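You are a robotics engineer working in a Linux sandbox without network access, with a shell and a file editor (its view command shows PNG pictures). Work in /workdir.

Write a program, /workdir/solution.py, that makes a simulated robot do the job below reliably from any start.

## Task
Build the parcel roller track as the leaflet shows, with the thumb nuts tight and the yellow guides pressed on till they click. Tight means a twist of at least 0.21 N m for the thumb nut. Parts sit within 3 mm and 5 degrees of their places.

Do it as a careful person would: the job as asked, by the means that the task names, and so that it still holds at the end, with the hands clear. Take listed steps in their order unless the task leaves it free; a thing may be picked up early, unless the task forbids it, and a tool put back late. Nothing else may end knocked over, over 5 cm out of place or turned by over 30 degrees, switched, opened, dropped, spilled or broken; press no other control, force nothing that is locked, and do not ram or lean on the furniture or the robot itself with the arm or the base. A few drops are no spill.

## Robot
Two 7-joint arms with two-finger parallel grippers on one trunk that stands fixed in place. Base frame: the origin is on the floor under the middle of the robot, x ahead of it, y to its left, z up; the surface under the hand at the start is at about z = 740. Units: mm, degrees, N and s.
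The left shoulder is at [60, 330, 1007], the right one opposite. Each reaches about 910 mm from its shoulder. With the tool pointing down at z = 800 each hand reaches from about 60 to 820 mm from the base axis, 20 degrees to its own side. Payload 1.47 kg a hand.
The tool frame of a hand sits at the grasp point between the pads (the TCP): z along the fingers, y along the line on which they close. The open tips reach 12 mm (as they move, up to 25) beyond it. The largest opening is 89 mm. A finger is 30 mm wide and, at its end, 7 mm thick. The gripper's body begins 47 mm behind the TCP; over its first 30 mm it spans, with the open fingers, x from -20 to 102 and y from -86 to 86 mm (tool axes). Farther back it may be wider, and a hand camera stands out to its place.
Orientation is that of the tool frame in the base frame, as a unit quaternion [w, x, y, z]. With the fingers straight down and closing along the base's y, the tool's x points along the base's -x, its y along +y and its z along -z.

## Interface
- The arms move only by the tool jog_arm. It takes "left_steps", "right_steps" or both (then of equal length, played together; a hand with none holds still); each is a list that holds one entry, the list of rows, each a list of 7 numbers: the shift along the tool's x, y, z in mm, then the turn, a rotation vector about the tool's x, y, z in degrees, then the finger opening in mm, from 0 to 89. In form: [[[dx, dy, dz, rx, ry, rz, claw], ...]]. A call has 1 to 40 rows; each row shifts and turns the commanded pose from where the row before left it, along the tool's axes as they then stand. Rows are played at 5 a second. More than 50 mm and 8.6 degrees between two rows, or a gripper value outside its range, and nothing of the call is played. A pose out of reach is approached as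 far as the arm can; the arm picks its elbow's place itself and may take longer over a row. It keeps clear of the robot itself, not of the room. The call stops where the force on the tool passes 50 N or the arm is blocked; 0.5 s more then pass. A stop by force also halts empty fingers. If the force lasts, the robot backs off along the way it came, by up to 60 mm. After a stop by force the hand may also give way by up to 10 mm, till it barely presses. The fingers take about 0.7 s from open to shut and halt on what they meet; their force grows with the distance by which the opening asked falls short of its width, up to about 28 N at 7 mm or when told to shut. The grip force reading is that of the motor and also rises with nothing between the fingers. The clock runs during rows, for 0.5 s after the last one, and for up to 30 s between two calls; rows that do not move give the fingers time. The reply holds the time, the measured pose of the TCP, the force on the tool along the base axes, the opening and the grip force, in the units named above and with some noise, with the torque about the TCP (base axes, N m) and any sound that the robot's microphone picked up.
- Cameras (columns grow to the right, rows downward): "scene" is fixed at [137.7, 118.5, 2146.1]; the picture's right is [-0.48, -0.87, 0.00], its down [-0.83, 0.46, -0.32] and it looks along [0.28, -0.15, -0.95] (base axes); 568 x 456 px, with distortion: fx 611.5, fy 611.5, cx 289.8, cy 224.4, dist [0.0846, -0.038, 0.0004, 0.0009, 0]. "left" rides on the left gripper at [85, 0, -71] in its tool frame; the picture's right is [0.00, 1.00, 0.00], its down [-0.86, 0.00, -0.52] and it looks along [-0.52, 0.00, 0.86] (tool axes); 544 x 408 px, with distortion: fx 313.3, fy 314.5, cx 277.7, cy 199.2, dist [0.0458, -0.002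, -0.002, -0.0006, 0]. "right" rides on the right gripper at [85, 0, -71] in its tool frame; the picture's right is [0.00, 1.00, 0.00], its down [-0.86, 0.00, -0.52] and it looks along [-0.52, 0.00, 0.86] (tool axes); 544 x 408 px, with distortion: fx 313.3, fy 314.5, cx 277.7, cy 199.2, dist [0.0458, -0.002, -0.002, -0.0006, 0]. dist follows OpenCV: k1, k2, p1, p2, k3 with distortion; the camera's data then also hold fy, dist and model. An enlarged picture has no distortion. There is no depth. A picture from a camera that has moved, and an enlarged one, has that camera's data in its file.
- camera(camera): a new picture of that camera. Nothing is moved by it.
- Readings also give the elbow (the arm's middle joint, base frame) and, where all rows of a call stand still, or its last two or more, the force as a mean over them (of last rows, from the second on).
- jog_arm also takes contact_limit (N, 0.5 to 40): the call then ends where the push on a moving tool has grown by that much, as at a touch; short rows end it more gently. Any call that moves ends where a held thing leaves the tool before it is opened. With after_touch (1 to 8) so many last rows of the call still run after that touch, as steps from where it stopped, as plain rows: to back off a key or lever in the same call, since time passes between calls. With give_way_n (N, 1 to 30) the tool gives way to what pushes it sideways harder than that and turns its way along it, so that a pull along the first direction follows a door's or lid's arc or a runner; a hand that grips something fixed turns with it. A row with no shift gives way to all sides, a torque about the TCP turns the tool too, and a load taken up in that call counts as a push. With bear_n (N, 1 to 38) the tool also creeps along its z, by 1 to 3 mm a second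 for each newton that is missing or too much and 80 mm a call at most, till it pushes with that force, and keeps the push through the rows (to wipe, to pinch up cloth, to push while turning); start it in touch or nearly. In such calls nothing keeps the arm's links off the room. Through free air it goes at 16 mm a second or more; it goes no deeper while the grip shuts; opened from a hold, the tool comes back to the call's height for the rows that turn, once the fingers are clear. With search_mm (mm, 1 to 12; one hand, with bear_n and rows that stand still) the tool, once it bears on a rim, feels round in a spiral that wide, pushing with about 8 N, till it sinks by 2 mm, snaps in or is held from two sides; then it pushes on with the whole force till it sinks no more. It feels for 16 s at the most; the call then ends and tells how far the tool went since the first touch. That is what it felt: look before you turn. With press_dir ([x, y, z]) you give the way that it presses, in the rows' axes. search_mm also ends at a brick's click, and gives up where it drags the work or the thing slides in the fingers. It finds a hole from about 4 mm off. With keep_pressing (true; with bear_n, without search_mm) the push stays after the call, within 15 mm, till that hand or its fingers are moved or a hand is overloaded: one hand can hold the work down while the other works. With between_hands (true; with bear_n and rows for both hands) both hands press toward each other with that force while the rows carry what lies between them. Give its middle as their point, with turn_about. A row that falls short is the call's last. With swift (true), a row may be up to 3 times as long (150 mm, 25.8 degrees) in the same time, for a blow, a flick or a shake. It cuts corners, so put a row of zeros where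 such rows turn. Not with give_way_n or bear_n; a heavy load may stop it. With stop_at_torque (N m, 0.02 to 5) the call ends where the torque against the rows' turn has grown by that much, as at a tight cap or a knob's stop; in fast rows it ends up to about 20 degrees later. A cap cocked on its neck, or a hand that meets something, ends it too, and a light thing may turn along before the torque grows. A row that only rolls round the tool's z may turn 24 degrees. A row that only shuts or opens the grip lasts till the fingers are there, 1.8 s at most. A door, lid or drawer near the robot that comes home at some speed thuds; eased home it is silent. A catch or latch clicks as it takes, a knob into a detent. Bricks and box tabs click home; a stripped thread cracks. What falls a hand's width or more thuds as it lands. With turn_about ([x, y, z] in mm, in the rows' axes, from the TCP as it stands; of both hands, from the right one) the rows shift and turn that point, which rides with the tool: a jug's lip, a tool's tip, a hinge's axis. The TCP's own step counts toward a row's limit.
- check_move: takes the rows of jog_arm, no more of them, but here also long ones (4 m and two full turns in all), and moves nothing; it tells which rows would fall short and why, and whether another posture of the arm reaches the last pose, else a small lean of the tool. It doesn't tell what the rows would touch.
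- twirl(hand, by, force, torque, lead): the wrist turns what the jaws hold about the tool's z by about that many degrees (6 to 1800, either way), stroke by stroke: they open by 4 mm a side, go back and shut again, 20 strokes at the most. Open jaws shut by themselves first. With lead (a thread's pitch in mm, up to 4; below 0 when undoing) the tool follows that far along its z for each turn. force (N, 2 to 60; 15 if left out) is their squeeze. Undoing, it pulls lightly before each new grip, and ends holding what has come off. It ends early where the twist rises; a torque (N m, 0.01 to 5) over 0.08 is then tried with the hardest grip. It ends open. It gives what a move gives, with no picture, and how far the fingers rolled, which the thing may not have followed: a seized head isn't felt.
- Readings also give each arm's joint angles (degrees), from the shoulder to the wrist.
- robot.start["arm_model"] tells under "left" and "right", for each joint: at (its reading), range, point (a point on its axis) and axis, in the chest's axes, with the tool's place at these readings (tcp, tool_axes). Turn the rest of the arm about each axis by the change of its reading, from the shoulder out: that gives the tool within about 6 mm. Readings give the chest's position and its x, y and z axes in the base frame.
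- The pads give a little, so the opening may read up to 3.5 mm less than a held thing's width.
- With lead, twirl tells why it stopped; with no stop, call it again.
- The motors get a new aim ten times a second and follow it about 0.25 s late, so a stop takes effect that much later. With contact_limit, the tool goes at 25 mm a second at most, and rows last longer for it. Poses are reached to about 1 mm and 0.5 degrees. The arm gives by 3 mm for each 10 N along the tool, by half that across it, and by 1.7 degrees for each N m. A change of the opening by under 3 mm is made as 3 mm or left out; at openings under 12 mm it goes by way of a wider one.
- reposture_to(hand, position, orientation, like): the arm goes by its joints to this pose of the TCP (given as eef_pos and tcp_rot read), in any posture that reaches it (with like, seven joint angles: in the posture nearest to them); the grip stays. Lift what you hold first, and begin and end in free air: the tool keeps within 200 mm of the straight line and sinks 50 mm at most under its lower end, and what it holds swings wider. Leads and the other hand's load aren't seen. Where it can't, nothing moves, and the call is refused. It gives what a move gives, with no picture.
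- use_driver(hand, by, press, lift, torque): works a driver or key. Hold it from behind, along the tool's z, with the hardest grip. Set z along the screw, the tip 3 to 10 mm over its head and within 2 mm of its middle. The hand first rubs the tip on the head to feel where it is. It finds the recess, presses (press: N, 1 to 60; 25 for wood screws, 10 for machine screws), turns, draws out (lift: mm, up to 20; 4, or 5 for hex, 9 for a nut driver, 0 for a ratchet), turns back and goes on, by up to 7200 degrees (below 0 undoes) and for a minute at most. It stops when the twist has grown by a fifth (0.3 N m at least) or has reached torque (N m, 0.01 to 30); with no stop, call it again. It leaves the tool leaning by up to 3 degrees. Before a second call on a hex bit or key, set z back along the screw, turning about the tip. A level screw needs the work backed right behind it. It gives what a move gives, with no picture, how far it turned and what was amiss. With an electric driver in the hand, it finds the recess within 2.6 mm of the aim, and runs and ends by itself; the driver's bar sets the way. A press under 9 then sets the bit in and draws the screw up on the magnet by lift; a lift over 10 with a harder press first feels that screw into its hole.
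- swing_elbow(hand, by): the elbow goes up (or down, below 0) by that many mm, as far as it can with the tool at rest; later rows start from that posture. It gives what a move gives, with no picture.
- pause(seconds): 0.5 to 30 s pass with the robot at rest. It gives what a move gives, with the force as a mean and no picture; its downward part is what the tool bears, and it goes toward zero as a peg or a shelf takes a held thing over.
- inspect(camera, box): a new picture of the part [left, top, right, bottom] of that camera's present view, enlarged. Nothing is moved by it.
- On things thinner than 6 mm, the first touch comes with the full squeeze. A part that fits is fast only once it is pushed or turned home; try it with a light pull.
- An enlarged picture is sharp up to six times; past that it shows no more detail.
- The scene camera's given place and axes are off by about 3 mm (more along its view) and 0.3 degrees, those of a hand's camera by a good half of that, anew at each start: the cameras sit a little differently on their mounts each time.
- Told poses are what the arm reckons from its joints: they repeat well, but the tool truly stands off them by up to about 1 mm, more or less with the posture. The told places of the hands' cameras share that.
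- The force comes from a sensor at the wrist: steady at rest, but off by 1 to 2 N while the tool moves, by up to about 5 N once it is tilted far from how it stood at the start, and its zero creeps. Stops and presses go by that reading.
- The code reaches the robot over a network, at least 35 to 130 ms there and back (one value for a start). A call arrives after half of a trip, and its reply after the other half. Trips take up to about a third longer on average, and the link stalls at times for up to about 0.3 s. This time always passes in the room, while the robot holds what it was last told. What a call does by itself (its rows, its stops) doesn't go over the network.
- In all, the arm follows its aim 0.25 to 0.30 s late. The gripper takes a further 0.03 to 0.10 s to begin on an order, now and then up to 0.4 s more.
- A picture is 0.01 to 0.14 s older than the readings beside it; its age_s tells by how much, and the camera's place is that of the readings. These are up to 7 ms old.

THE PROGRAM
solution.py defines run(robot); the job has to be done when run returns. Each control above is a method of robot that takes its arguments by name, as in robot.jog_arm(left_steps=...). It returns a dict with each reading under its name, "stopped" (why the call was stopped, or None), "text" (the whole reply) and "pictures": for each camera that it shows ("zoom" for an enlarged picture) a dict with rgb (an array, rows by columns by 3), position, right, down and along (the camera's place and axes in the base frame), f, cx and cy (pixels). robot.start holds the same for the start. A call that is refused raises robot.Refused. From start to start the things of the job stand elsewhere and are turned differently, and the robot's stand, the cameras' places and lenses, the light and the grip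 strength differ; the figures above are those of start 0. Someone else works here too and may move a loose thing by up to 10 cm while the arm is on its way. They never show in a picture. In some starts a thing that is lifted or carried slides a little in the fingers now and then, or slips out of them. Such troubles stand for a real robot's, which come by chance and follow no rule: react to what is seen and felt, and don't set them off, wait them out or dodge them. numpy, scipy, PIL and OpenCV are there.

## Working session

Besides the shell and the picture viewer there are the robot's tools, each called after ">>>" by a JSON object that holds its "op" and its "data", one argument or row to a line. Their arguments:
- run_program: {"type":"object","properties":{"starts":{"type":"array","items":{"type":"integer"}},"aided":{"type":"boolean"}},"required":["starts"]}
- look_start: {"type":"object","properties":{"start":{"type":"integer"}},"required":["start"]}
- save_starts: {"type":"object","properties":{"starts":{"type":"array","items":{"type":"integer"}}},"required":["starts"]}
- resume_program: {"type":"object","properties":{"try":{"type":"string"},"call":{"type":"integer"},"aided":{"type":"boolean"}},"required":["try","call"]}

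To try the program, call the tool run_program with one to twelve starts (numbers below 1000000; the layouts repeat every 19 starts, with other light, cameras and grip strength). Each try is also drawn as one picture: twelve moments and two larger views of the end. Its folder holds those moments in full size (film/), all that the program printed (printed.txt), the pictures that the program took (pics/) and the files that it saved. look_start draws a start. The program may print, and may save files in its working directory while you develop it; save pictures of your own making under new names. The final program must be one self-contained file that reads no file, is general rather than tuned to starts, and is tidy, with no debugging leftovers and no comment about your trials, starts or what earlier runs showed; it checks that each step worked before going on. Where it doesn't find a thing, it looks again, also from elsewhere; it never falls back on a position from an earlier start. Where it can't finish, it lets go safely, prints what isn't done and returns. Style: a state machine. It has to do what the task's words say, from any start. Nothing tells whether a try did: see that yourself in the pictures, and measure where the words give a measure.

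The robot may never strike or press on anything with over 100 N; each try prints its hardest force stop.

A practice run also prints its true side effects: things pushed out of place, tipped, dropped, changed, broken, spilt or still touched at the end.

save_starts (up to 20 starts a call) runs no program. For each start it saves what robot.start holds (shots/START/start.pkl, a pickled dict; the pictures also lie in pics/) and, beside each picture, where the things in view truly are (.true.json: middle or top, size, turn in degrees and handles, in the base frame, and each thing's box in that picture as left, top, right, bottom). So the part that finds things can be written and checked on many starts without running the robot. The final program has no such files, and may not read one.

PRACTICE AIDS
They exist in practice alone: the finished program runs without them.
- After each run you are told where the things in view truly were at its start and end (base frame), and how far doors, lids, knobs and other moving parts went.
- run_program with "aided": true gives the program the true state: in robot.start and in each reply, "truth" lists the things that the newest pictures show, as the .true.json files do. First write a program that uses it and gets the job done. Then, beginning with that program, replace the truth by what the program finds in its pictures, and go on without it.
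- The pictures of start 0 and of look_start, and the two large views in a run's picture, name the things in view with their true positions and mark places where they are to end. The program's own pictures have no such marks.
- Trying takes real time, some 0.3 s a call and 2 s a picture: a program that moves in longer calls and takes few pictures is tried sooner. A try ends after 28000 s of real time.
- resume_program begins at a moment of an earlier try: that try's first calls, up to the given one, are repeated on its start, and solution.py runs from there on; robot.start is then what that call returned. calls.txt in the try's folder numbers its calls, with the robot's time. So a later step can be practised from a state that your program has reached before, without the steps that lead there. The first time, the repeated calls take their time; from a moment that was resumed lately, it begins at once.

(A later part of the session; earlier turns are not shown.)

View /workdir/runs/029_start54/film.png

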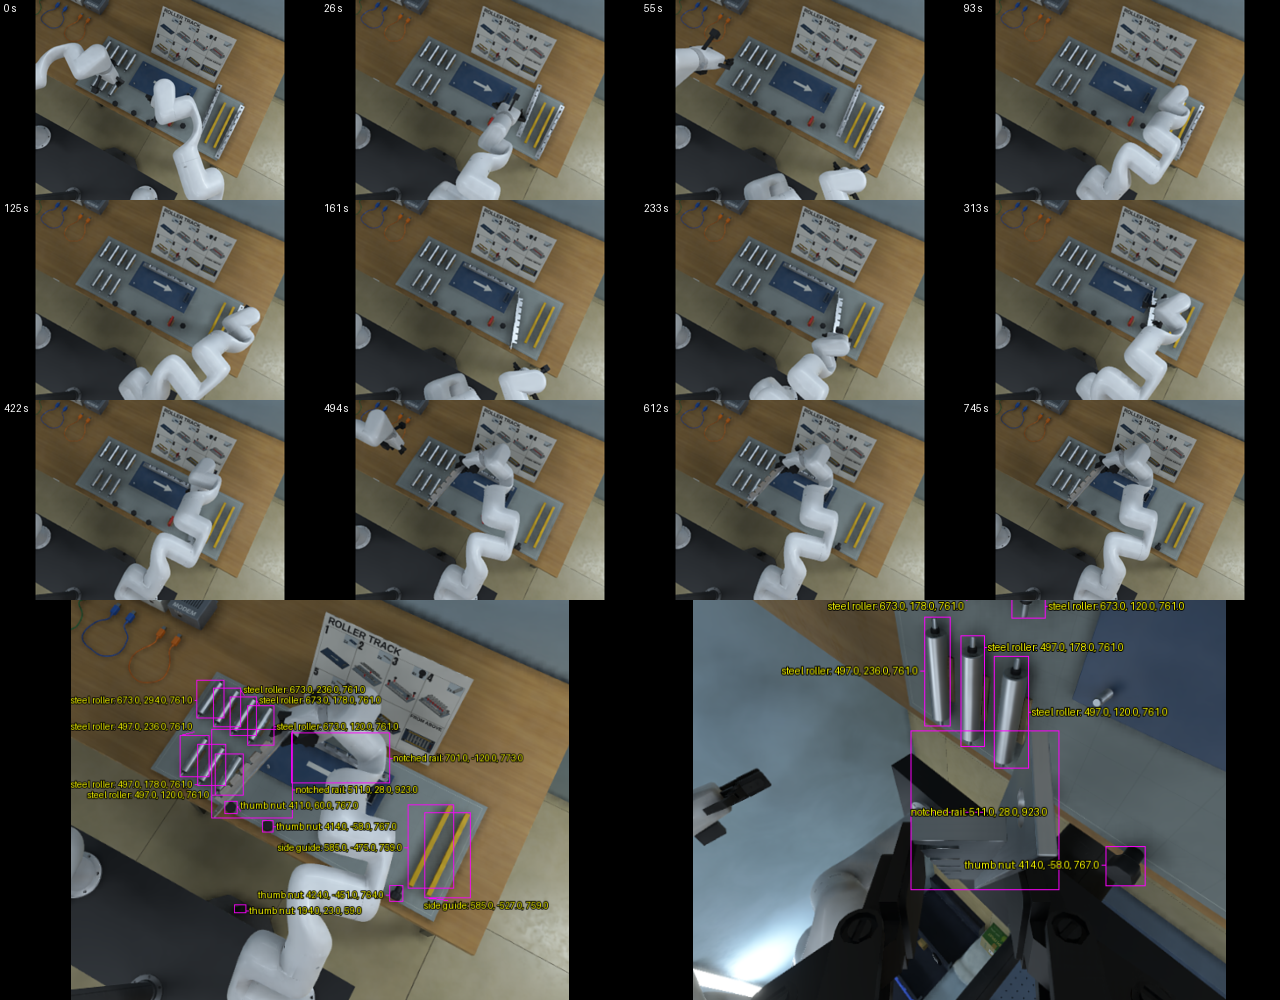

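```bash
cd /workdir; wc -l dev/src/*.py; cat dev/src/00_head.py dev/src/10_shapes.py
```

```text
   84 dev/src/00_head.py
  277 dev/src/10_shapes.py
  252 dev/src/20_vision.py
  185 dev/src/25_table.py
  240 dev/src/30_survey.py
  287 dev/src/40_arm.py
  233 dev/src/50_plan.py
  511 dev/src/60_job.py
 2069 total
"""Builds the parcel roller track: rails, thumb nuts, rollers, side guides and end stop.

Things are found by fitting the edges of their models to the pictures, roughly in the scene
camera and then finely in a hand camera. The job is a state machine (class Job). Lengths are in
mm, angles in degrees and forces in N; a pose is a 4 x 4 matrix, in the base frame unless stated.
"""
import itertools
import math
import re
from dataclasses import dataclass, replace
from enum import Enum, auto
from functools import cached_property, lru_cache

import cv2
import numpy as np
from scipy.optimize import linear_sum_assignment
from scipy.spatial import ConvexHull
from scipy.spatial.transform import Rotation

TABLE_Z, MAT_Z, BED_Z = 740.0, 749.0, 756.0


# --------------------------------------------------------------------------------------------
# Poses
# --------------------------------------------------------------------------------------------

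def make_pose(position, axes):
    pose = np.eye(4)
    pose[:3, :3], pose[:3, 3] = axes, position
    return pose


def shift(x=0.0, y=0.0, z=0.0):
    return make_pose((x, y, z), np.eye(3))


def turn(x=0.0, y=0.0, z=0.0):
    """The pose that turns by the rotation vector (x, y, z)."""
    return make_pose((0, 0, 0), cv2.Rodrigues(np.radians([x, y, z]))[0])


def twist(six):
    return shift(*six[:3]) @ turn(*six[3:])


def untwist(pose):
    return np.r_[pose[:3, 3], Rotation.from_matrix(pose[:3, :3]).as_rotvec(degrees=True)]


def invert(pose):
    return make_pose(-pose[:3, :3].T @ pose[:3, 3], pose[:3, :3].T)


def place(pose, points):
    return np.asarray(points, float) @ pose[:3, :3].T + pose[:3, 3]


def raised(pose, by):
    return shift(z=by) @ pose


def heading_of(vector):
    return math.degrees(math.atan2(vector[1], vector[0]))


def wrap(angle, period=360.0):
    return (angle + period / 2) % period - period / 2


def levelled(pose):
    """The pose with its z set upright."""
    return shift(*pose[:3, 3]) @ turn(z=heading_of(pose[:3, 0]))


def angle_between(a, b):
    return math.degrees(math.acos(max(-1.0, min(1.0, float(np.dot(a, b))))))


def apart(a, b):
    return float(np.linalg.norm(a[:3, 3] - b[:3, 3]))


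def ramp(value, zero, one):
    return np.clip((value - zero) / (one - zero), 0.0, 1.0)
# --------------------------------------------------------------------------------------------
# Models of the things
# --------------------------------------------------------------------------------------------

METAL, BLACK, YELLOW, RED, BLUE, WHITE, SHADE = range(7)


def block(xs, ys, zs):
    return np.array(list(itertools.product(xs, ys, zs)), float)


def lathe(profile, at=(0.0, 0.0), sides=24, lobes=0.0):
    """Corners of a round body along z from (radius, z) pairs; lobes is the height of six ribs."""
    angle = np.arange(sides) * 2 * np.pi / sides
    ribs = lobes * np.cos(6 * angle)
    return np.vstack([np.c_[at[0] + (r + ribs) * np.cos(angle), at[1] + (r + ribs) * np.sin(angle),
                            np.full(sides, z)] for r, z in profile])


class Solid:
    """A convex piece of a thing, in one paint."""

    def __init__(self, paint, corners):
        self.paint, self.corners = paint, np.asarray(corners, float)
        self.hull = ConvexHull(self.corners)
        planes = np.unique(self.hull.equations.round(4), axis=0)
        self.normals, self.offsets = planes[:, :3], planes[:, 3]

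    def depth(self, points):
        """How far outside the points lie; below 0 is inside."""
        return (points @ self.normals.T + self.offsets).max(axis=-1)

    def hides(self, eye, points):
        at_eye = self.normals @ eye + self.offsets + 0.04
        fall = at_eye - (points @ self.normals.T + self.offsets + 0.04)
        crossing = at_eye / np.where(np.abs(fall) < 1e-9, 1e-9, fall)
        enters = np.where(fall > -1e-9, crossing, 0.0).max(axis=1).clip(min=0.0)
        leaves = np.where(fall <= -1e-9, crossing, 1.0).min(axis=1).clip(max=1.0)
        return enters < leaves

    def cover(self, points, up, margin):
        """How far the points have to go along up for all to stay clear of the solid by margin."""
        rate = self.normals @ up
        rate[np.abs(rate) < 1e-6] = 1e-6
        crossing = (margin - self.offsets - points @ self.normals.T) / rate
        enters, leaves = crossing[:, rate < 0].max(axis=1), crossing[:, rate > 0].min(axis=1)
        return leaves[enters < leaves].max(initial=-np.inf)

    def edge_samples(self):
        """Rows of: point, step along the edge, the normals of its two faces, paint."""
        rows, normals, facets = [], self.hull.equations[:, :3], self.hull.simplices
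        for a, neighbours in enumerate(self.hull.neighbors):
            for b in neighbours[neighbours > a]:
                if normals[a] @ normals[b] < 0.9999:
                    start, end = self.corners[np.intersect1d(facets[a], facets[b])]
                    count = math.ceil(np.linalg.norm(end - start) ** 0.6 / 1.2)
                    step = (end - start) / count
                    rows += [np.r_[start + (k + 0.5) * step, step, normals[a], normals[b],
                                   self.paint] for k in range(count)]
        return np.array(rows)


class Shape:
    """A thing as a union of convex solids."""

    def __init__(self, solids):
        self.solids = solids
        self.corners = np.vstack([solid.corners for solid in solids])
        self.low, self.high = self.corners.min(axis=0), self.corners.max(axis=0)
        self.size = self.high - self.low
        self.box = block(*zip(self.low, self.high))

    @cached_property
    def edges(self):
        """Samples of the edges that are not buried in another solid."""
        kept = []
        for solid in self.solids:
            rows = solid.edge_samples()
            for other in self.solids:
                if other is not solid:
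                    rows = rows[other.depth(rows[:, :3]) > 0.03]
            kept.append(rows)
        return np.vstack(kept)

    @cached_property
    def skin(self):
        """Points on the shape, about 4 mm apart along its edges."""
        points = np.vstack([self.corners, self.edges[:, :3]])
        return points[np.unique((points / 4).round(), axis=0, return_index=True)[1]]

    def moved(self, pose):
        return Shape([Solid(solid.paint, place(pose, solid.corners)) for solid in self.solids])

    def laid(self, rotation):
        """The shape turned, with its origin in the middle of its box."""
        turned = self.moved(rotation)
        return turned.moved(shift(*-(turned.low + turned.high) / 2))


STUD_X, STUD_Y, STUD_HEIGHT, SOCKET_X = 152.0, 66.0, 17.0, 152.0
NOTCH_XS = 38.0 * np.arange(-3, 4)
LIP_HEIGHT = 5.5
MAT_RANGES = ((-451, 451), (-231, 131))     # along the bed's x and y, as it lies at the start
TABLE_RANGES = ((-660, 660), (-262, 230))
LEAFLET_RANGES = ((-300, 300), (145, 545))


def room_shape():
    """The table, the mat and the leaflet's tent, in the frame of the bed at the start."""
    table, (front, back) = TABLE_Z - BED_Z, LEAFLET_RANGES[1]
    return Shape([Solid(SHADE, block((-1000, 1000), (-400, 800), (-60, table))),
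                  Solid(SHADE, block(*MAT_RANGES, (table, MAT_Z - BED_Z))),
                  Solid(WHITE, [(x, y, z) for x in LEAFLET_RANGES[0]
                                for y, z in ((front, table), ((front + back) / 2, 140), (back, table))])])


def bed_shape():
    """The bed; its origin is the middle of its top and x runs along the arrow."""
    solids = [Solid(BLUE, block((-180, 180), (-85, 85), (-7, 0))),
              Solid(WHITE, block((-60, 20), (-8, 8), (0.1, 0.2))),
              Solid(WHITE, [(x, y, z) for x, y in ((18, -22.5), (18, 22.5), (60, 0))
                            for z in (0.1, 0.2)]),
              Solid(BLUE, block((SOCKET_X - 9.4, SOCKET_X + 9.4), (-28.4, 28.4), (-1, 19.7))),
              Solid(METAL, block((SOCKET_X - 9.5, SOCKET_X + 9.5), (-28.5, 28.5), (19.8, 19.9)))]
    for at in itertools.product((-STUD_X, STUD_X), (-STUD_Y, STUD_Y)):
        solids.append(Solid(METAL, lathe([(3.9, -1), (3.9, STUD_HEIGHT - 0.7)], at, sides=12)))
    return Shape(solids)


def rail_shape():
    solids = [Solid(METAL, block((-166, 166), (-13, 13), (0, 4))),
              Solid(METAL, block((-128, 128), (-4, 4), (2, 19)))]
    walls = np.r_[-128.0, NOTCH_XS, 128.0]
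    for left, right in zip(walls, walls[1:]):
        start, end = float(left > -128), float(right < 128)
        solids.append(Solid(METAL, np.vstack([
            block((left + 3.3 * start, right - 3.3 * end), (-4, 4), (2, 26)),
            block((left + 6.3 * start, right - 6.3 * end), (-4, 4), (34,))])))
    for x in (-STUD_X, STUD_X):
        solids.append(Solid(SHADE, lathe([(4.8, 4.1), (4.8, 4.2)], (x, 0), sides=12)))
    return Shape(solids)


def nut_shape():
    return Shape([Solid(BLACK, lathe([(8.6, 0), (8.6, 20)])),
                  Solid(BLACK, lathe([(12.7, 17.5), (14.85, 23.5), (14.85, 33.7), (13.5, 37)],
                                     sides=36, lobes=0.8))])


def roller_shape():
    solids = [Solid(METAL, lathe([(11.55, -56), (12.55, -55), (12.55, 55), (11.55, 56)]))]
    for end in (-1, 1):
        solids += [Solid(BLACK, lathe([(5, 55.5 * end), (5, 60.5 * end), (4.5, 61 * end)], sides=12)),
                   Solid(METAL, lathe([(2.85, 60.5 * end), (2.85, 71 * end)], sides=12))]
    return Shape(solids).moved(turn(y=90))


def guide_shape():
    """A bar, and under it the two lips that snap onto a rail."""
    bar = block((-127.3, 127.3), (-6.6, 6.6), (LIP_HEIGHT, 21))
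    lips = [block((-125.8, 125.8), (4.3 * side, 6.55 * side), (0, 6)) for side in (-1, 1)]
    return Shape([Solid(YELLOW, corners) for corners in (bar, *lips)])


def stop_shape():
    return Shape([Solid(RED, np.vstack([block((-25, 25), (-6, 6), (-29, 29)),
                                        block((-23.5, 23.5), (-4.5, 4.5), (-31, 31))]))])


def tip_reach(opening):
    """How far the finger tips stand beyond the TCP."""
    return float(np.interp(opening, (0, 20, 35, 45, 60, 89), (23.9, 24.8, 24.2, 23.1, 20.7, 12.0)))


def finger_blocks(opening):
    """Corners of the fingers' tips, shanks and links, in the tool frame."""
    inner, tip = opening / 2, tip_reach(opening)
    pieces = []
    for side in (-1, 1):
        def slab(thickness, *heights):
            return block((-15, 15), (side * inner, side * (inner + thickness)), heights)
        pieces += [slab(6.5, tip, tip - 18), slab(12, tip - 17, tip - 40),
                   np.vstack([slab(16, tip - 38), slab(48 - inner / 4, tip - 68)])]
    return pieces


@lru_cache
def hand_points(opening):
    """Points on the fingers, the gripper's body, its camera and the wrist, in the tool frame."""
    pieces = finger_blocks(opening) + [block((-20, 20), (-60, 60), (-47, -110)),
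                                       block((20, 102), (-18, 18), (-50, -95)),
                                       block((-45, 45), (-45, 45), (-110, -250))]
    shape = Shape([Solid(BLACK, corners) for corners in pieces])
    return np.vstack([shape.corners, shape.skin])


def open_finger_tips():
    """The outline of the fully open finger tips that a hand camera sees, in the tool frame."""
    solids = []
    for side in (-1, 1):
        solids += [Solid(BLACK, block((-0.7, 14.3), (side * 46.3, side * 52.45), (-5.4, 11.55))),
                   Solid(BLACK, block((-14.7, 13.3), (side * 44.45, side * 47.3), (-21.4, 11.05)))]
    shape = Shape(solids).moved(invert(CAMERA_TILT) @ shift(0.42, 0, -0.69))
    x, _, z = place(CAMERA_TILT, shape.edges[:, :3]).T
    shape.edges = shape.edges[(z > -5) | ((x < -2) & (z > -20))]
    return shape


CAMERA_TILT = turn(y=-31.2)
CAMERA_IN_TOOL = shift(85, 0, -71) @ CAMERA_TILT @ turn(z=90)
OPEN_FINGER_TIPS = open_finger_tips()
ROOM, BED = room_shape(), bed_shape()
CHOCKS = Shape([Solid(SHADE, block((-29, 29), (-18, 18), (-12.3, -4.7)))])      # under a roller


@dataclass(frozen=True, eq=False)
class Lie:
    """A way in which a part can rest. Its z is up, and the fingers close on it along y."""
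    shape: Shape
    roll: float             # about x, from the upright lie to this one
    width: float            # between the pads
    depth: float            # of the finger tips under its top
    spots: tuple = (0,)     # along x, where it may be gripped
    ways: tuple = (0,)      # headings to try, from that of its look from above
    leaning: tuple = (0, 0)     # about x and y, by which it leans at rest
    is_round: bool = False


def make_lie(shape, rotation, *rest, **named):
    return Lie(shape.laid(turn(z=rotation[2]) @ turn(*rotation[:2])), rotation[0], *rest, **named)


@dataclass(frozen=True, eq=False)
class Kind:
    name: str
    paint: int
    lies: tuple             # the upright one first
    bar: tuple              # length and width of its look from above, and that look's height
    entry: float            # how far it sinks between first meeting its place and resting there
    proud: float            # how much too high it rests until it is made fast
    pecks: tuple            # steps along x and y and about z by which to feel for its place
    bedding: float = 0      # the push with which the hand that holds it sets it in
    push: float = 0         # the most that it takes to press it home

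    @property
    def upright(self):
        return self.lies[0]

    @property
    def is_long(self):
        return self.upright.shape.size[0] > 100


RAIL_SPOTS = (0, -19, 19, -57, 57, -95, 95)
GUIDE_SPOTS = (0, -25, 25, -55, 55, -75, 75)
RAIL = Kind("rail", METAL,
            (make_lie(rail_shape(), (0, 0, 0), 8, 24, RAIL_SPOTS),
             make_lie(rail_shape(), (90, 0, 0), 34, 23, RAIL_SPOTS, (0, 180), (16.7, 0))),
            (332, 26, 753), 17, 0, (1.2, 1.2, 0.4))
NUT = Kind("thumb nut", BLACK,
           (make_lie(nut_shape(), (0, 0, 0), 31, 13, ways=(0, 30), is_round=True),
            make_lie(nut_shape(), (0, 90, 0), 31, 22, (5,), tuple(range(0, 360, 30)), (0, -16.5)),
            make_lie(nut_shape(), (0, 180, 0), 31, 30, ways=(0, 30), is_round=True)),
           (26, 26, 774), 6, 7, (1.5, 1.5, 0))
ROLLER = Kind("roller", METAL,
              (make_lie(roller_shape(), (0, 0, 0), 25, 16, (0, -15, 15, -30, 30)),),
              (113, 25, 762), 15, 0, (1.2, 1.5, 0))
GUIDE = Kind("side guide", YELLOW,
             (make_lie(guide_shape(), (0, 0, 0), 14, 12, GUIDE_SPOTS),
              make_lie(guide_shape(), (90, 0, 0), 21, 11, GUIDE_SPOTS, (0, 180)),
              make_lie(guide_shape(), (180, 0, 0), 14, 16, GUIDE_SPOTS)),
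             (256, 14, 760), 4, 1.3, (0, 1.3, 0.5), bedding=8, push=34)
STOP = Kind("end stop", RED,
            (make_lie(stop_shape(), (0, 0, 0), 12, 22, ways=(0, 90)),
             make_lie(stop_shape(), (0, 90, 0), 12, 22, (0, 15), (0, 90)),
             make_lie(stop_shape(), (90, 0, 90), 50, 10, (0, 15), (0, 45, 90, 135))),
            (50, 14, 775), 20, 0, (1.3, 1.3, 0), bedding=24, push=24)
```

```bash
cd /workdir; cat dev/src/60_job.py | head -520
```

```text
# --------------------------------------------------------------------------------------------
# The job
# --------------------------------------------------------------------------------------------

MOST_TROUBLES, MOST_TRIES, MOST_STROKES = 24, 12, 48
FREE_AIR_Z = 885.0          # a hand above this is clear of the track and all parts
WORK_X = 650.0              # how far ahead the bed is looked for first
SWING = 5.0                 # by which a carried part may turn between the pads
VANTAGES = ((-210, 250, 510, 0), (-140, 430, 380, 20), (-140, 90, 380, -20))
TIGHT = 0.31                # N m, with a margin over the 0.21 asked for
TORQUE_RISE = 0.006          # N m per degree, once a thumb nut bears on its rail
OUT_OF_PLACE = "may have left its seat"


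class State(Enum):
    CALIBRATE = auto()      # find how the hand cameras sit
    FIND_BED = auto()       # find the bed, and with it the mat
    CHECK_BED = auto()      # look at it closely
    SURVEY = auto()         # find the loose parts
    CHOOSE = auto()         # take the next place in the leaflet's order, and a part for it
    LOOK = auto()           # look at that part closely
    APPROACH = auto()       # plan, and bring the open hand over it
    GRIP = auto()
    TURN_OVER = auto()      # pass a long part that lay the wrong way up to the other hand
    SET_DOWN = auto()       # put it on the mat, to take it anew
    PLACE = auto()          # bring it to its place and feel it in
    CHECK = auto()          # see that it sits there
    TIGHTEN = auto()
    PRESS = auto()
    REVIEW = auto()         # look over the whole track after a step of the leaflet
    RECOVER = auto()        # let go and get clear after a trouble
    END = auto()


def squared(held):
    """A part's pose in the tool frame once the pads have centred and aligned it."""
    x = held[:3, 0] * (1, 0, 1) / math.hypot(held[0, 0], held[2, 0])
    y = np.array([0.0, math.copysign(1.0, held[1, 1]), 0.0])
    return make_pose(held[:3, 3] * (1, 0, 1), np.c_[x, y, np.cross(x, y)])


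class Job:
    """The state machine. Each state is the method of its name, and returns the next state."""

    def __init__(self, robot):
        self.robot = robot
        self.arms = [Arm(robot, side) for side in ("right", "left")]
        self.arm = self.arms[0]         # the one at work; the other is parked
        self.table, self.bed_known = None, False
        self.slot = self.part = self.plan = self.close_up = self.after_grip = None
        self.held = None                # the pose of self.part in the tool frame while it is held
        self.phantoms, self.reviewed = [], set()
        self.troubles = 0

    def run(self):
        state = State.CALIBRATE
        while state is not State.END:
            state = self.step(state)
        slots = self.table.slots if self.table else make_slots()
        left = [f"the {slot.kind.name} of place {number} {slot.doubt or 'is not fitted'}"
                for number, slot in enumerate(slots, 1) if slot.doubt or not slot.done]
        print("Not done: " + "; ".join(left) if left else "The roller track is built.")

    def step(self, state):
        try:
            return getattr(self, state.name.lower())()
        except (Trouble, self.robot.Refused) as trouble:
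            print(f"Trouble in {state.name}: {trouble}")
            self.troubles += 1
            for arm in self.arms:
                if not isinstance(trouble, Trouble):
                    arm.aim = arm.pose
            if self.troubles > MOST_TROUBLES + 3:
                return State.END
            carrying = self.held is not None and self.arm.grips
            return State.SET_DOWN if carrying and state is not State.SET_DOWN else State.RECOVER

    # ---- moving and looking ----

    def go(self, arm, target, opening=None):
        """Takes the arm and its load to the target, over all that is in the way."""
        if arm is not self.arm:
            self.park()
            self.arm = arm
        arm.unpark(arm.azimuth(target[:3, 3]))
        things = self.table.things() if self.table else []
        points = np.vstack([hand_points(round(width)) for width in (arm.width, opening or arm.width)])
        if self.held is None:
            level = FREE_AIR_Z - 15 if math.dist(arm.aim[:2, 3], target[:2, 3]) > 120 else 0
            arm.move(*route(arm, target, points, things, 12, level), opening=opening)
        else:
            points = np.vstack([points, *(place(turn(y=swing) @ self.held, self.part.lie.shape.skin)
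                                          for swing in (-SWING, SWING))])
            arm.move(*route(arm, target, points, things, 9), step=30)

    def park(self):
        arm = self.arm
        try:
            if not arm.parked:
                self.go(arm, arm.gate(arm.azimuth(arm.aim[:3, 3])), WIDE_OPEN)
        except Trouble:
            if arm.pose[2, 3] < FREE_AIR_Z:
                raise
        arm.park()

    def view_of(self, corners, arm, heading=None):
        """A hand camera's view of the corners; that arm's if it can get there."""
        for arm in sorted(self.arms, key=lambda other: other is not arm):
            way = heading_of(arm.aim[:3, 0]) if heading is None else heading
            tool = arm.viewpoint(corners, way)
            if tool is not None:
                self.go(arm, tool, WIDE_OPEN)
                return arm.look()
        raise Trouble("no hand camera can see the place")

    def nearer_arm(self, point):
        return min(self.arms, key=lambda arm: math.dist(arm.shoulder, point))

    def overviews(self):
        """Sets of views of the whole table: both hands' from several places, then the scene camera's."""
        self.park()
        for arm in self.arms:
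            arm.park()
        centre = self.table.room[:3, 3] if self.table else np.array([WORK_X, 0.0, BED_Z])
        for spot in VANTAGES:
            poses = {arm: arm.vantage(centre, *spot) for arm in self.arms}
            yield (arm.overview(pose) for arm, pose in poses.items() if arm.slack(pose) > 5)
        yield [enlarged_view(self.robot, "scene")]

    def locate_track(self, view, least=SEEN):
        """Updates the bed's pose from a hand camera's view of it and its rails."""
        table = self.table
        others = table.laid(NUT, GUIDE, STOP)
        if self.held is not None:
            others.append((self.part.lie.shape, self.arm.pose @ self.held))
        prior = on_mat(table.bed)
        rough = search([view], table.track, prior, (5, 5, 0, 0, 0, 1.25), others)
        fit = refine([view], table.track, rough, (1.7, 1.7, 0.7, 0.01, 0.01, 0.4), others, prior)
        self.bed_known = fit.match > least
        if not self.bed_known:
            raise Trouble("the bed is not where it was")
        table.bed = fit.pose

    def locate_held(self, view):
        """Updates how the part sits in the fingers. Returns whether the view shows it there."""
        fit = fit_held_guide if self.part.kind is GUIDE else fit_held
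        pose = fit(view, self.part.lie, self.arm.pose @ self.held)
        if pose is not None:
            self.held = invert(self.arm.pose) @ pose
        return pose is not None

    def locate_laid(self, view, slot):
        """The pose, in the bed's frame, in which the view shows the slot's part; or None."""
        table, shape = self.table, slot.kind.upright.shape
        others, expected = table.assembly(but=slot), table.bed @ slot.found
        spans = (15 if slot.kind is GUIDE else 6, 6, 0, 0, 0, 30 if slot.kind is NUT else 2)
        near, astray = (refine([view], shape, pose, (1, 1, 1, 0.1, 1, 10), others)
                        for pose in (expected, search([view], shape, expected, spans, others)))
        fit = astray if astray.match > near.match + 0.03 else near
        return invert(table.bed) @ fit.pose if fit.match > SEEN else None

    def make_plan(self):
        """How to take the part, and the state that follows the grip."""
        part, table = self.part, self.table
        if part.lie is part.kind.upright:
            plan, after = plan_carry(self.arms, part, slot_goals(table, self.slot), table), State.PLACE
        elif part.kind.is_long:
            plan, after = plan_turn_over(self.arms, part, table), State.TURN_OVER
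        else:
            plan, after = plan_carry(self.arms, part, mat_goals(table, part, True), table), State.SET_DOWN
        if plan is None:
            plan, after = plan_carry(self.arms, part, mat_goals(table, part), table), State.SET_DOWN
        return plan, after

    def update_part(self, part):
        self.table.loose = [part] + [other for other in self.table.loose if other is not self.part
                                     and not (other.kind is part.kind and clash(other, part))]
        self.part = part

    def let_go(self):
        self.arm.set_fingers(round(self.part.lie.width + RELEASE_GAP))
        self.held = None

    def leave_in(self, slot, fast):
        """Lets go of the part in the slot; fast tells whether it has caught there."""
        self.let_go()
        self.slot, slot.engaged = slot, fast
        self.table.record(slot, raised(self.table.seat(slot), slot.kind.proud))
        return State.CHECK

    def take_again(self, found, why):
        """Counts the slot's part as loose again, where it was found."""
        slot, table = self.slot, self.table
        print(f"The {slot.kind.name} {why}; it is taken again.")
        table.loose.append(Part(slot.kind, slot.kind.upright, table.bed @ found))
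        table.record(slot, None)
        return State.CHOOSE

    def finish_slot(self):
        kind, self.slot.done = self.slot.kind, True
        if kind in self.reviewed or not all(slot.done for slot in self.table.slots_of(kind)):
            return State.CHOOSE
        return State.REVIEW

    # ---- states ----

    def calibrate(self):
        for arm in self.arms:
            arm.park()
        for arm in self.arms[::-1]:
            self.arm = arm
            arm.calibrate()
        return State.FIND_BED

    def find_bed(self):
        for view in itertools.chain.from_iterable(self.overviews()):
            seen = find_track(view, self.table.built() if self.table else BED)
            if seen is not None:
                self.table = self.table or Table(seen)
                self.table.bed = seen
                return State.CHECK_BED
        raise Trouble("the bed is nowhere to be seen")

    def check_bed(self):
        table = self.table
        view = self.view_of(place(table.bed, BED.box), self.arm, 0)
        table.bed = search([view], table.built(), on_mat(table.bed), (28, 28, 0, 0, 0, 4))
        self.locate_track(view, PLAINLY_SEEN)
        if self.slot is None:
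            table.room = on_mat(table.bed)
        return State.SURVEY

    def survey(self):
        table, found = self.table, []
        wanted = [slot.kind for slot in table.slots if slot.found is None]
        for views in self.overviews() if wanted else ():
            found = find_parts(list(views), table, self.phantoms, found)
            if sum(sureness > PLAINLY_SEEN for sureness, _ in found) == len(wanted):
                break
        table.loose = [part for _, part in found]
        if wanted and not any(part.kind is wanted[0] for part in table.loose):
            self.phantoms, self.troubles = [], self.troubles + MOST_TROUBLES // 3
            raise Trouble(f"no {wanted[0].name} is to be seen")
        return State.CHOOSE

    def choose(self):
        table = self.table
        slot = self.slot = next((slot for slot in table.slots if not slot.done), None)
        if slot is None or (slot.tries >= MOST_TRIES and not slot.engaged):
            self.park()
            return State.END
        if slot.tries >= MOST_TRIES:
            slot.doubt = "may not be fast"
            return self.finish_slot()
        slot.tries += 1
        if self.arm.twisted:
            self.park()
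        if slot.found is not None:
            return State.CHECK
        self.part = table.part_for(slot)
        return State.LOOK if self.part else State.SURVEY

    def look(self):
        guess, kind, table = self.part, self.part.kind, self.table
        plan, _ = self.make_plan()
        arm = plan.arm if plan else self.nearer_arm(guess.pose[:3, 3])
        heading = heading_of(plan.grip[:3, 0]) if plan else 0
        heading += 100 * sum(apart(phantom.pose, guess.pose) < 30 for phantom in self.phantoms)
        view = self.view_of(place(guess.pose, guess.lie.shape.box), arm, heading)
        part, fit = fit_best(view, kind, look_alikes(kind, guess.pose), table, True)
        if fit.match < PLAINLY_SEEN:
            paint_out_assembly(view, table)
            nearby = bar_candidates(view, kind.paint, kind.bar, guess.pose, [(-240, 240)] * 2, 3)
            part, fit = fit_best(view, kind, [*(pose for _, pose in nearby), guess.pose], table, True)
        if fit.match < SEEN or not table.spans(part):
            self.phantoms.append(guess)
            raise Trouble(f"the {kind.name} is not where it seemed to be")
        self.close_up = view
        self.update_part(fit_closely([view], part, table))
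        return State.APPROACH if apart(part.pose, guess.pose) < 25 else State.CHOOSE

    def approach(self):
        part = self.part
        plan, self.after_grip = self.make_plan()
        if plan is None:
            self.table.awkward.append(part.pose)
            raise Trouble(f"no hand can get at the {part.kind.name}")
        self.go(plan.arm, raised(plan.grip, part.lie.depth + 40), plan.opening)
        view, shape, others = plan.arm.look(), part.lie.shape, self.table.assembly()
        rough = search([view], shape, part.pose, (5, 5, 0, 0, 0, 2), others)
        fit = refine([view], shape, rough, (3, *LEVEL_SPREAD[1:]), others)
        if fit.match < SEEN:
            return State.CHOOSE
        self.update_part(fit_closely([self.close_up, view], replace(part, pose=fit.pose), self.table))
        if self.part.lie is not part.lie or apart(self.part.pose, part.pose) > 6:
            return State.CHOOSE
        moved = unrolled(self.part.pose) @ invert(unrolled(part.pose))
        if part.lie.is_round or angle_between(moved[:3, 0], (1, 0, 0)) > 90:
            moved = shift(*self.part.pose[:3, 3] - part.pose[:3, 3])
        self.plan = replace(plan, grip=moved @ plan.grip, part=replace(plan.part, pose=moved @ plan.part.pose))
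        return State.GRIP

    def grip(self):
        arm, plan, part = self.arm, self.plan, self.part
        above = part.lie.depth + 5
        self.table.failed_grips.append(plan.grip)
        arm.move(raised(plan.grip, above))
        if arm.feel((0, 0, -above), TOUCH + 1, step=4) and arm.pose[2, 3] > plan.grip[2, 3] + 4:
            raise Trouble(f"the fingers met something on their way to the {part.kind.name}")
        arm.set_fingers(0)
        if not -4.5 < arm.width - part.lie.width < 3:
            width = arm.width
            arm.set_fingers(plan.opening)
            raise Trouble(f"the fingers shut to {width} mm on the {part.kind.name}")
        self.table.failed_grips.pop()
        self.held = squared(invert(arm.pose) @ plan.part.pose)
        self.table.loose.remove(part)
        if part.kind is ROLLER and not self.table.over_bed(part.pose[:3, 3]):
            self.table.chocks.append(levelled(part.pose))
        if arm.tug(12):
            return self.after_grip
        for slot in self.table.empty_slots(part.kind):
            if apart(part.pose, self.table.bed @ slot.home) < 10:
                return self.leave_in(slot, fast=True)
        self.let_go()
        self.table.awkward.append(part.pose)
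        raise Trouble(f"the {part.kind.name} is held fast")

    def turn_over(self):
        giver, part = self.arm, self.part
        taker = next(arm for arm in self.arms if arm is not giver)
        offer = self.plan.goal @ invert(self.held)
        giver.move(raised(giver.aim, 70), step=30)
        self.go(giver, offer)
        if not self.locate_held(giver.look()) and not giver.grips:
            raise Trouble(f"the {part.kind.name} has left the fingers")
        upright, take = taker_grip(part, giver.pose @ self.held, invert(self.held)[0, 3])
        ready = take @ shift(z=-70)
        try:
            taker.unpark(0)
            taker.move(ready, opening=45)
            taker.move(take @ shift(z=-30))
            if taker.feel(30 * take[:3, 2], TOUCH + 1):
                raise Trouble(f"the other hand bumped into the {part.kind.name}")
            taker.set_fingers(0)
            if not -4.5 < taker.width - part.kind.upright.width < 3:
                raise Trouble(f"the other hand missed the {part.kind.name}")
        except Trouble:
            taker.set_fingers(45)
            taker.move(taker.aim @ shift(z=-70), taker.gate(0))
            taker.park()
            raise
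        self.part, self.arm = Part(part.kind, part.kind.upright, upright), taker
        self.held, self.plan = squared(invert(taker.pose) @ upright), None
        giver.set_fingers(50)
        giver.move(giver.aim @ shift(z=-70), giver.gate(0))
        giver.park()
        return State.SET_DOWN

    def set_down(self):
        arm, part, table = self.arm, self.part, self.table
        if not arm.tug(12):
            raise Trouble(f"the {part.kind.name} is held fast")
        tipped = self.plan is not None and abs(self.plan.goal[2, 0]) > 0.9
        goal = plan_set_down(arm, part, self.held, mat_goals(table, part, tipped), table)
        if goal is None:
            raise Trouble(f"there is no room to set the {part.kind.name} down")
        self.go(arm, raised(goal, 25) @ invert(self.held))
        above = 8 if self.locate_held(arm.look()) else 25
        arm.move(raised(goal, above) @ invert(self.held))
        arm.feel((0, 0, -above - 12), TOUCH, step=2)
        self.let_go()
        table.loose.append(Part(part.kind, part.kind.upright, goal @ turn(y=90)) if tipped
                           else replace(part, pose=goal))
        grip = arm.aim
        arm.move(raised(grip, 45))
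        if self.after_grip is State.PLACE:
            table.failed_grips.append(grip)
            self.park()
        return State.CHOOSE if self.bed_known else State.FIND_BED

    def place(self):
        arm, slot, table, kind = self.arm, self.slot, self.table, self.slot.kind
        in_bed = invert(table.bed) @ self.plan.goal
        leeway = 3.2 + kind.upright.shape.high[1] * abs(in_bed[2, 1]) * (kind is not ROLLER)
        droop = 0.1 * abs(invert(self.held)[0, 3])
        self.go(arm, raised(self.plan.goal, kind.entry + 10 + droop) @ invert(self.held))
        idle = arm.force
        for peck in peck_offsets(kind):
            view = arm.look()
            if not self.locate_held(view):
                raise Trouble(f"the {kind.name} is not in the fingers as it was")
            self.locate_track(view)
            tool = table.bed @ in_bed @ peck @ invert(self.held)
            hand = place(tool, hand_points(round(kind.upright.width + RELEASE_GAP)))
            if arm.slack(tool) < 0 or overlap(table.things(), hand, 0.0) > 2:
                raise Trouble(f"the {kind.name} has slid too far in the fingers")
            arm.move(raised(tool, kind.entry + 4), step=20)
            touched = arm.lower(tool[2, 3] + leeway, idle)
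            clicked = touched and kind.bedding > 0 and arm.press(kind.bedding)
            if clicked or (touched and arm.pose[2, 3] - tool[2, 3] < leeway):
                return self.leave_in(slot, fast=clicked)
            if not arm.tug(max(tool[2, 3] + kind.entry + 10 - arm.aim[2, 3], 6)):
                return self.leave_in(slot, fast=True)
        raise Trouble(f"the {kind.name} does not go into its place")

    def check(self):
        slot, table, kind = self.slot, self.table, self.slot.kind
        view = self.view_of(place(table.bed @ slot.found, kind.upright.shape.box), self.arm)
        self.locate_track(view)
        found = self.locate_laid(view, slot)
        sideways, high, angle = table.misfit(slot, found)
        if sideways < 2.3 and high < kind.proud + 3.3 and angle < (2 if kind.is_long else 6):
            table.record(slot, found)
        elif not slot.engaged:
            return self.take_again(slot.found if found is None else found, "does not sit in its place")
        if kind is NUT:
            return State.TIGHTEN
        return State.PRESS if kind.push else self.finish_slot()

    def tighten(self):
        slot, table = self.slot, self.table
        height = float(np.clip(slot.found[2, 3] - slot.home[2, 3], 0, NUT.proud))
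        point = place(table.bed @ slot.home, (0, 0, NUT.upright.shape.high[2] - 7 + height))
        plan = plan_stroke(self.arms, point, table, slot)
        if plan is None:
            raise Trouble("no hand can turn the thumb nut")
        arm, middle, opening = plan.arm, plan.grip, 42
        self.go(arm, raised(middle @ turn(z=-STROKE / 2), 25), opening)
        if arm.feel((0, 0, -25), TOUCH + 1, step=4):
            raise Trouble("the fingers met something on their way to the thumb nut")
        arm.set_fingers(opening)
        idle_force, idle_torque, slot.engaged = arm.force, arm.torque, True
        stroke, turned, strokes = STROKE, 0.0, 0
        while strokes < MOST_STROKES:
            rows = []
            for _ in range(3 if height > 1.5 else 1):
                sink = min(height, THREAD_PITCH * stroke / 360)
                height, middle, strokes = height - sink, raised(middle, -sink), strokes + 1
                arc = [middle @ turn(z=angle) for angle in np.linspace(0, stroke, 4) - STROKE / 2]
                back = [middle @ turn(z=angle) for angle in np.linspace(turned, 0, 4)[1:] - STROKE / 2]
                rows += arm.rows_to([arm.aim, *back], opening) + arm.rows_to([*arc, arc[-1]], 0)
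                turned = stroke
            arm.play(rows + arm.rows_to([arm.aim]))
            if not -4.5 < arm.width - NUT.upright.width < 5:
                slot.engaged = False
                raise Trouble("the thumb nut is not between the fingers")
            force = arm.force - idle_force
            torque = (arm.torque - idle_torque + np.cross(arm.pose[:3, 3] - point, force) / 1000)[2]
            if torque >= TIGHT:
                arm.set_fingers(opening)
                slot.found = slot.home
                return self.finish_slot()
            stroke = min(STROKE, 28 + (TIGHT - torque) / TORQUE_RISE)
            middle = shift(*GIVE_ACROSS / 2 * force[:2]) @ middle
        arm.set_fingers(opening)
        return self.take_again(slot.found, "does not get tight")

    def press(self):
        slot, table, kind = self.slot, self.table, self.slot.kind
        top = place(table.bed @ slot.found, (0, 0, kind.upright.shape.high[2]))
        plan = plan_press(self.arms, top, table, slot)
        if plan is None:
            raise Trouble(f"no hand can press on the {kind.name}")
        arm = plan.arm
        self.go(arm, raised(plan.grip, 20), 0)
        if not arm.feel((0, 0, -30), TOUCH, step=2):
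            raise Trouble(f"the {kind.name} is not under the fingers")
        slot.engaged |= arm.press(kind.push)
        high = arm.pose[2, 3] - plan.grip[2, 3] + slot.found[2, 3] - slot.home[2, 3]
        arm.move(raised(arm.aim, 25))
        if not slot.engaged and (kind is GUIDE or high > 2.8):
            return self.take_again(slot.found, "has not gone home")
        slot.found = raised(slot.found, slot.home[2, 3] - slot.found[2, 3])
        return self.finish_slot()

    def review(self):
        table, kind = self.table, self.slot.kind
        view = self.view_of(place(table.bed, BED.box), self.arm, 0)
        self.locate_track(view)
        self.reviewed.add(kind)
        for slot in table.slots:
            if slot.found is not None:
                found = self.locate_laid(view, slot)
                sideways, high, angle = table.misfit(slot, found)
                if sideways < 3 and high < 3 and angle < 5:
                    slot.doubt = slot.doubt.replace(OUT_OF_PLACE, "")
                    if slot.kind is RAIL and kind is NUT:
                        table.record(slot, found)
                elif slot.kind is kind:
                    slot.done = False
                else:
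                    slot.doubt = OUT_OF_PLACE
        return State.CHOOSE

    def recover(self):
        arm = self.arm
        if self.held is not None and arm.grips:
            arm.feel((0, 0, TABLE_Z - arm.aim[2, 3]), TOUCH, step=4)
        self.held = None
        arm.set_fingers(min(round(arm.width + RELEASE_GAP), WIDE_OPEN))
        self.park()
        if self.troubles > MOST_TROUBLES:
            return State.END
        if self.table is None:
            return State.CALIBRATE
        return State.CHECK_BED if self.bed_known else State.FIND_BED


def run(robot):
    Job(robot).run()
```

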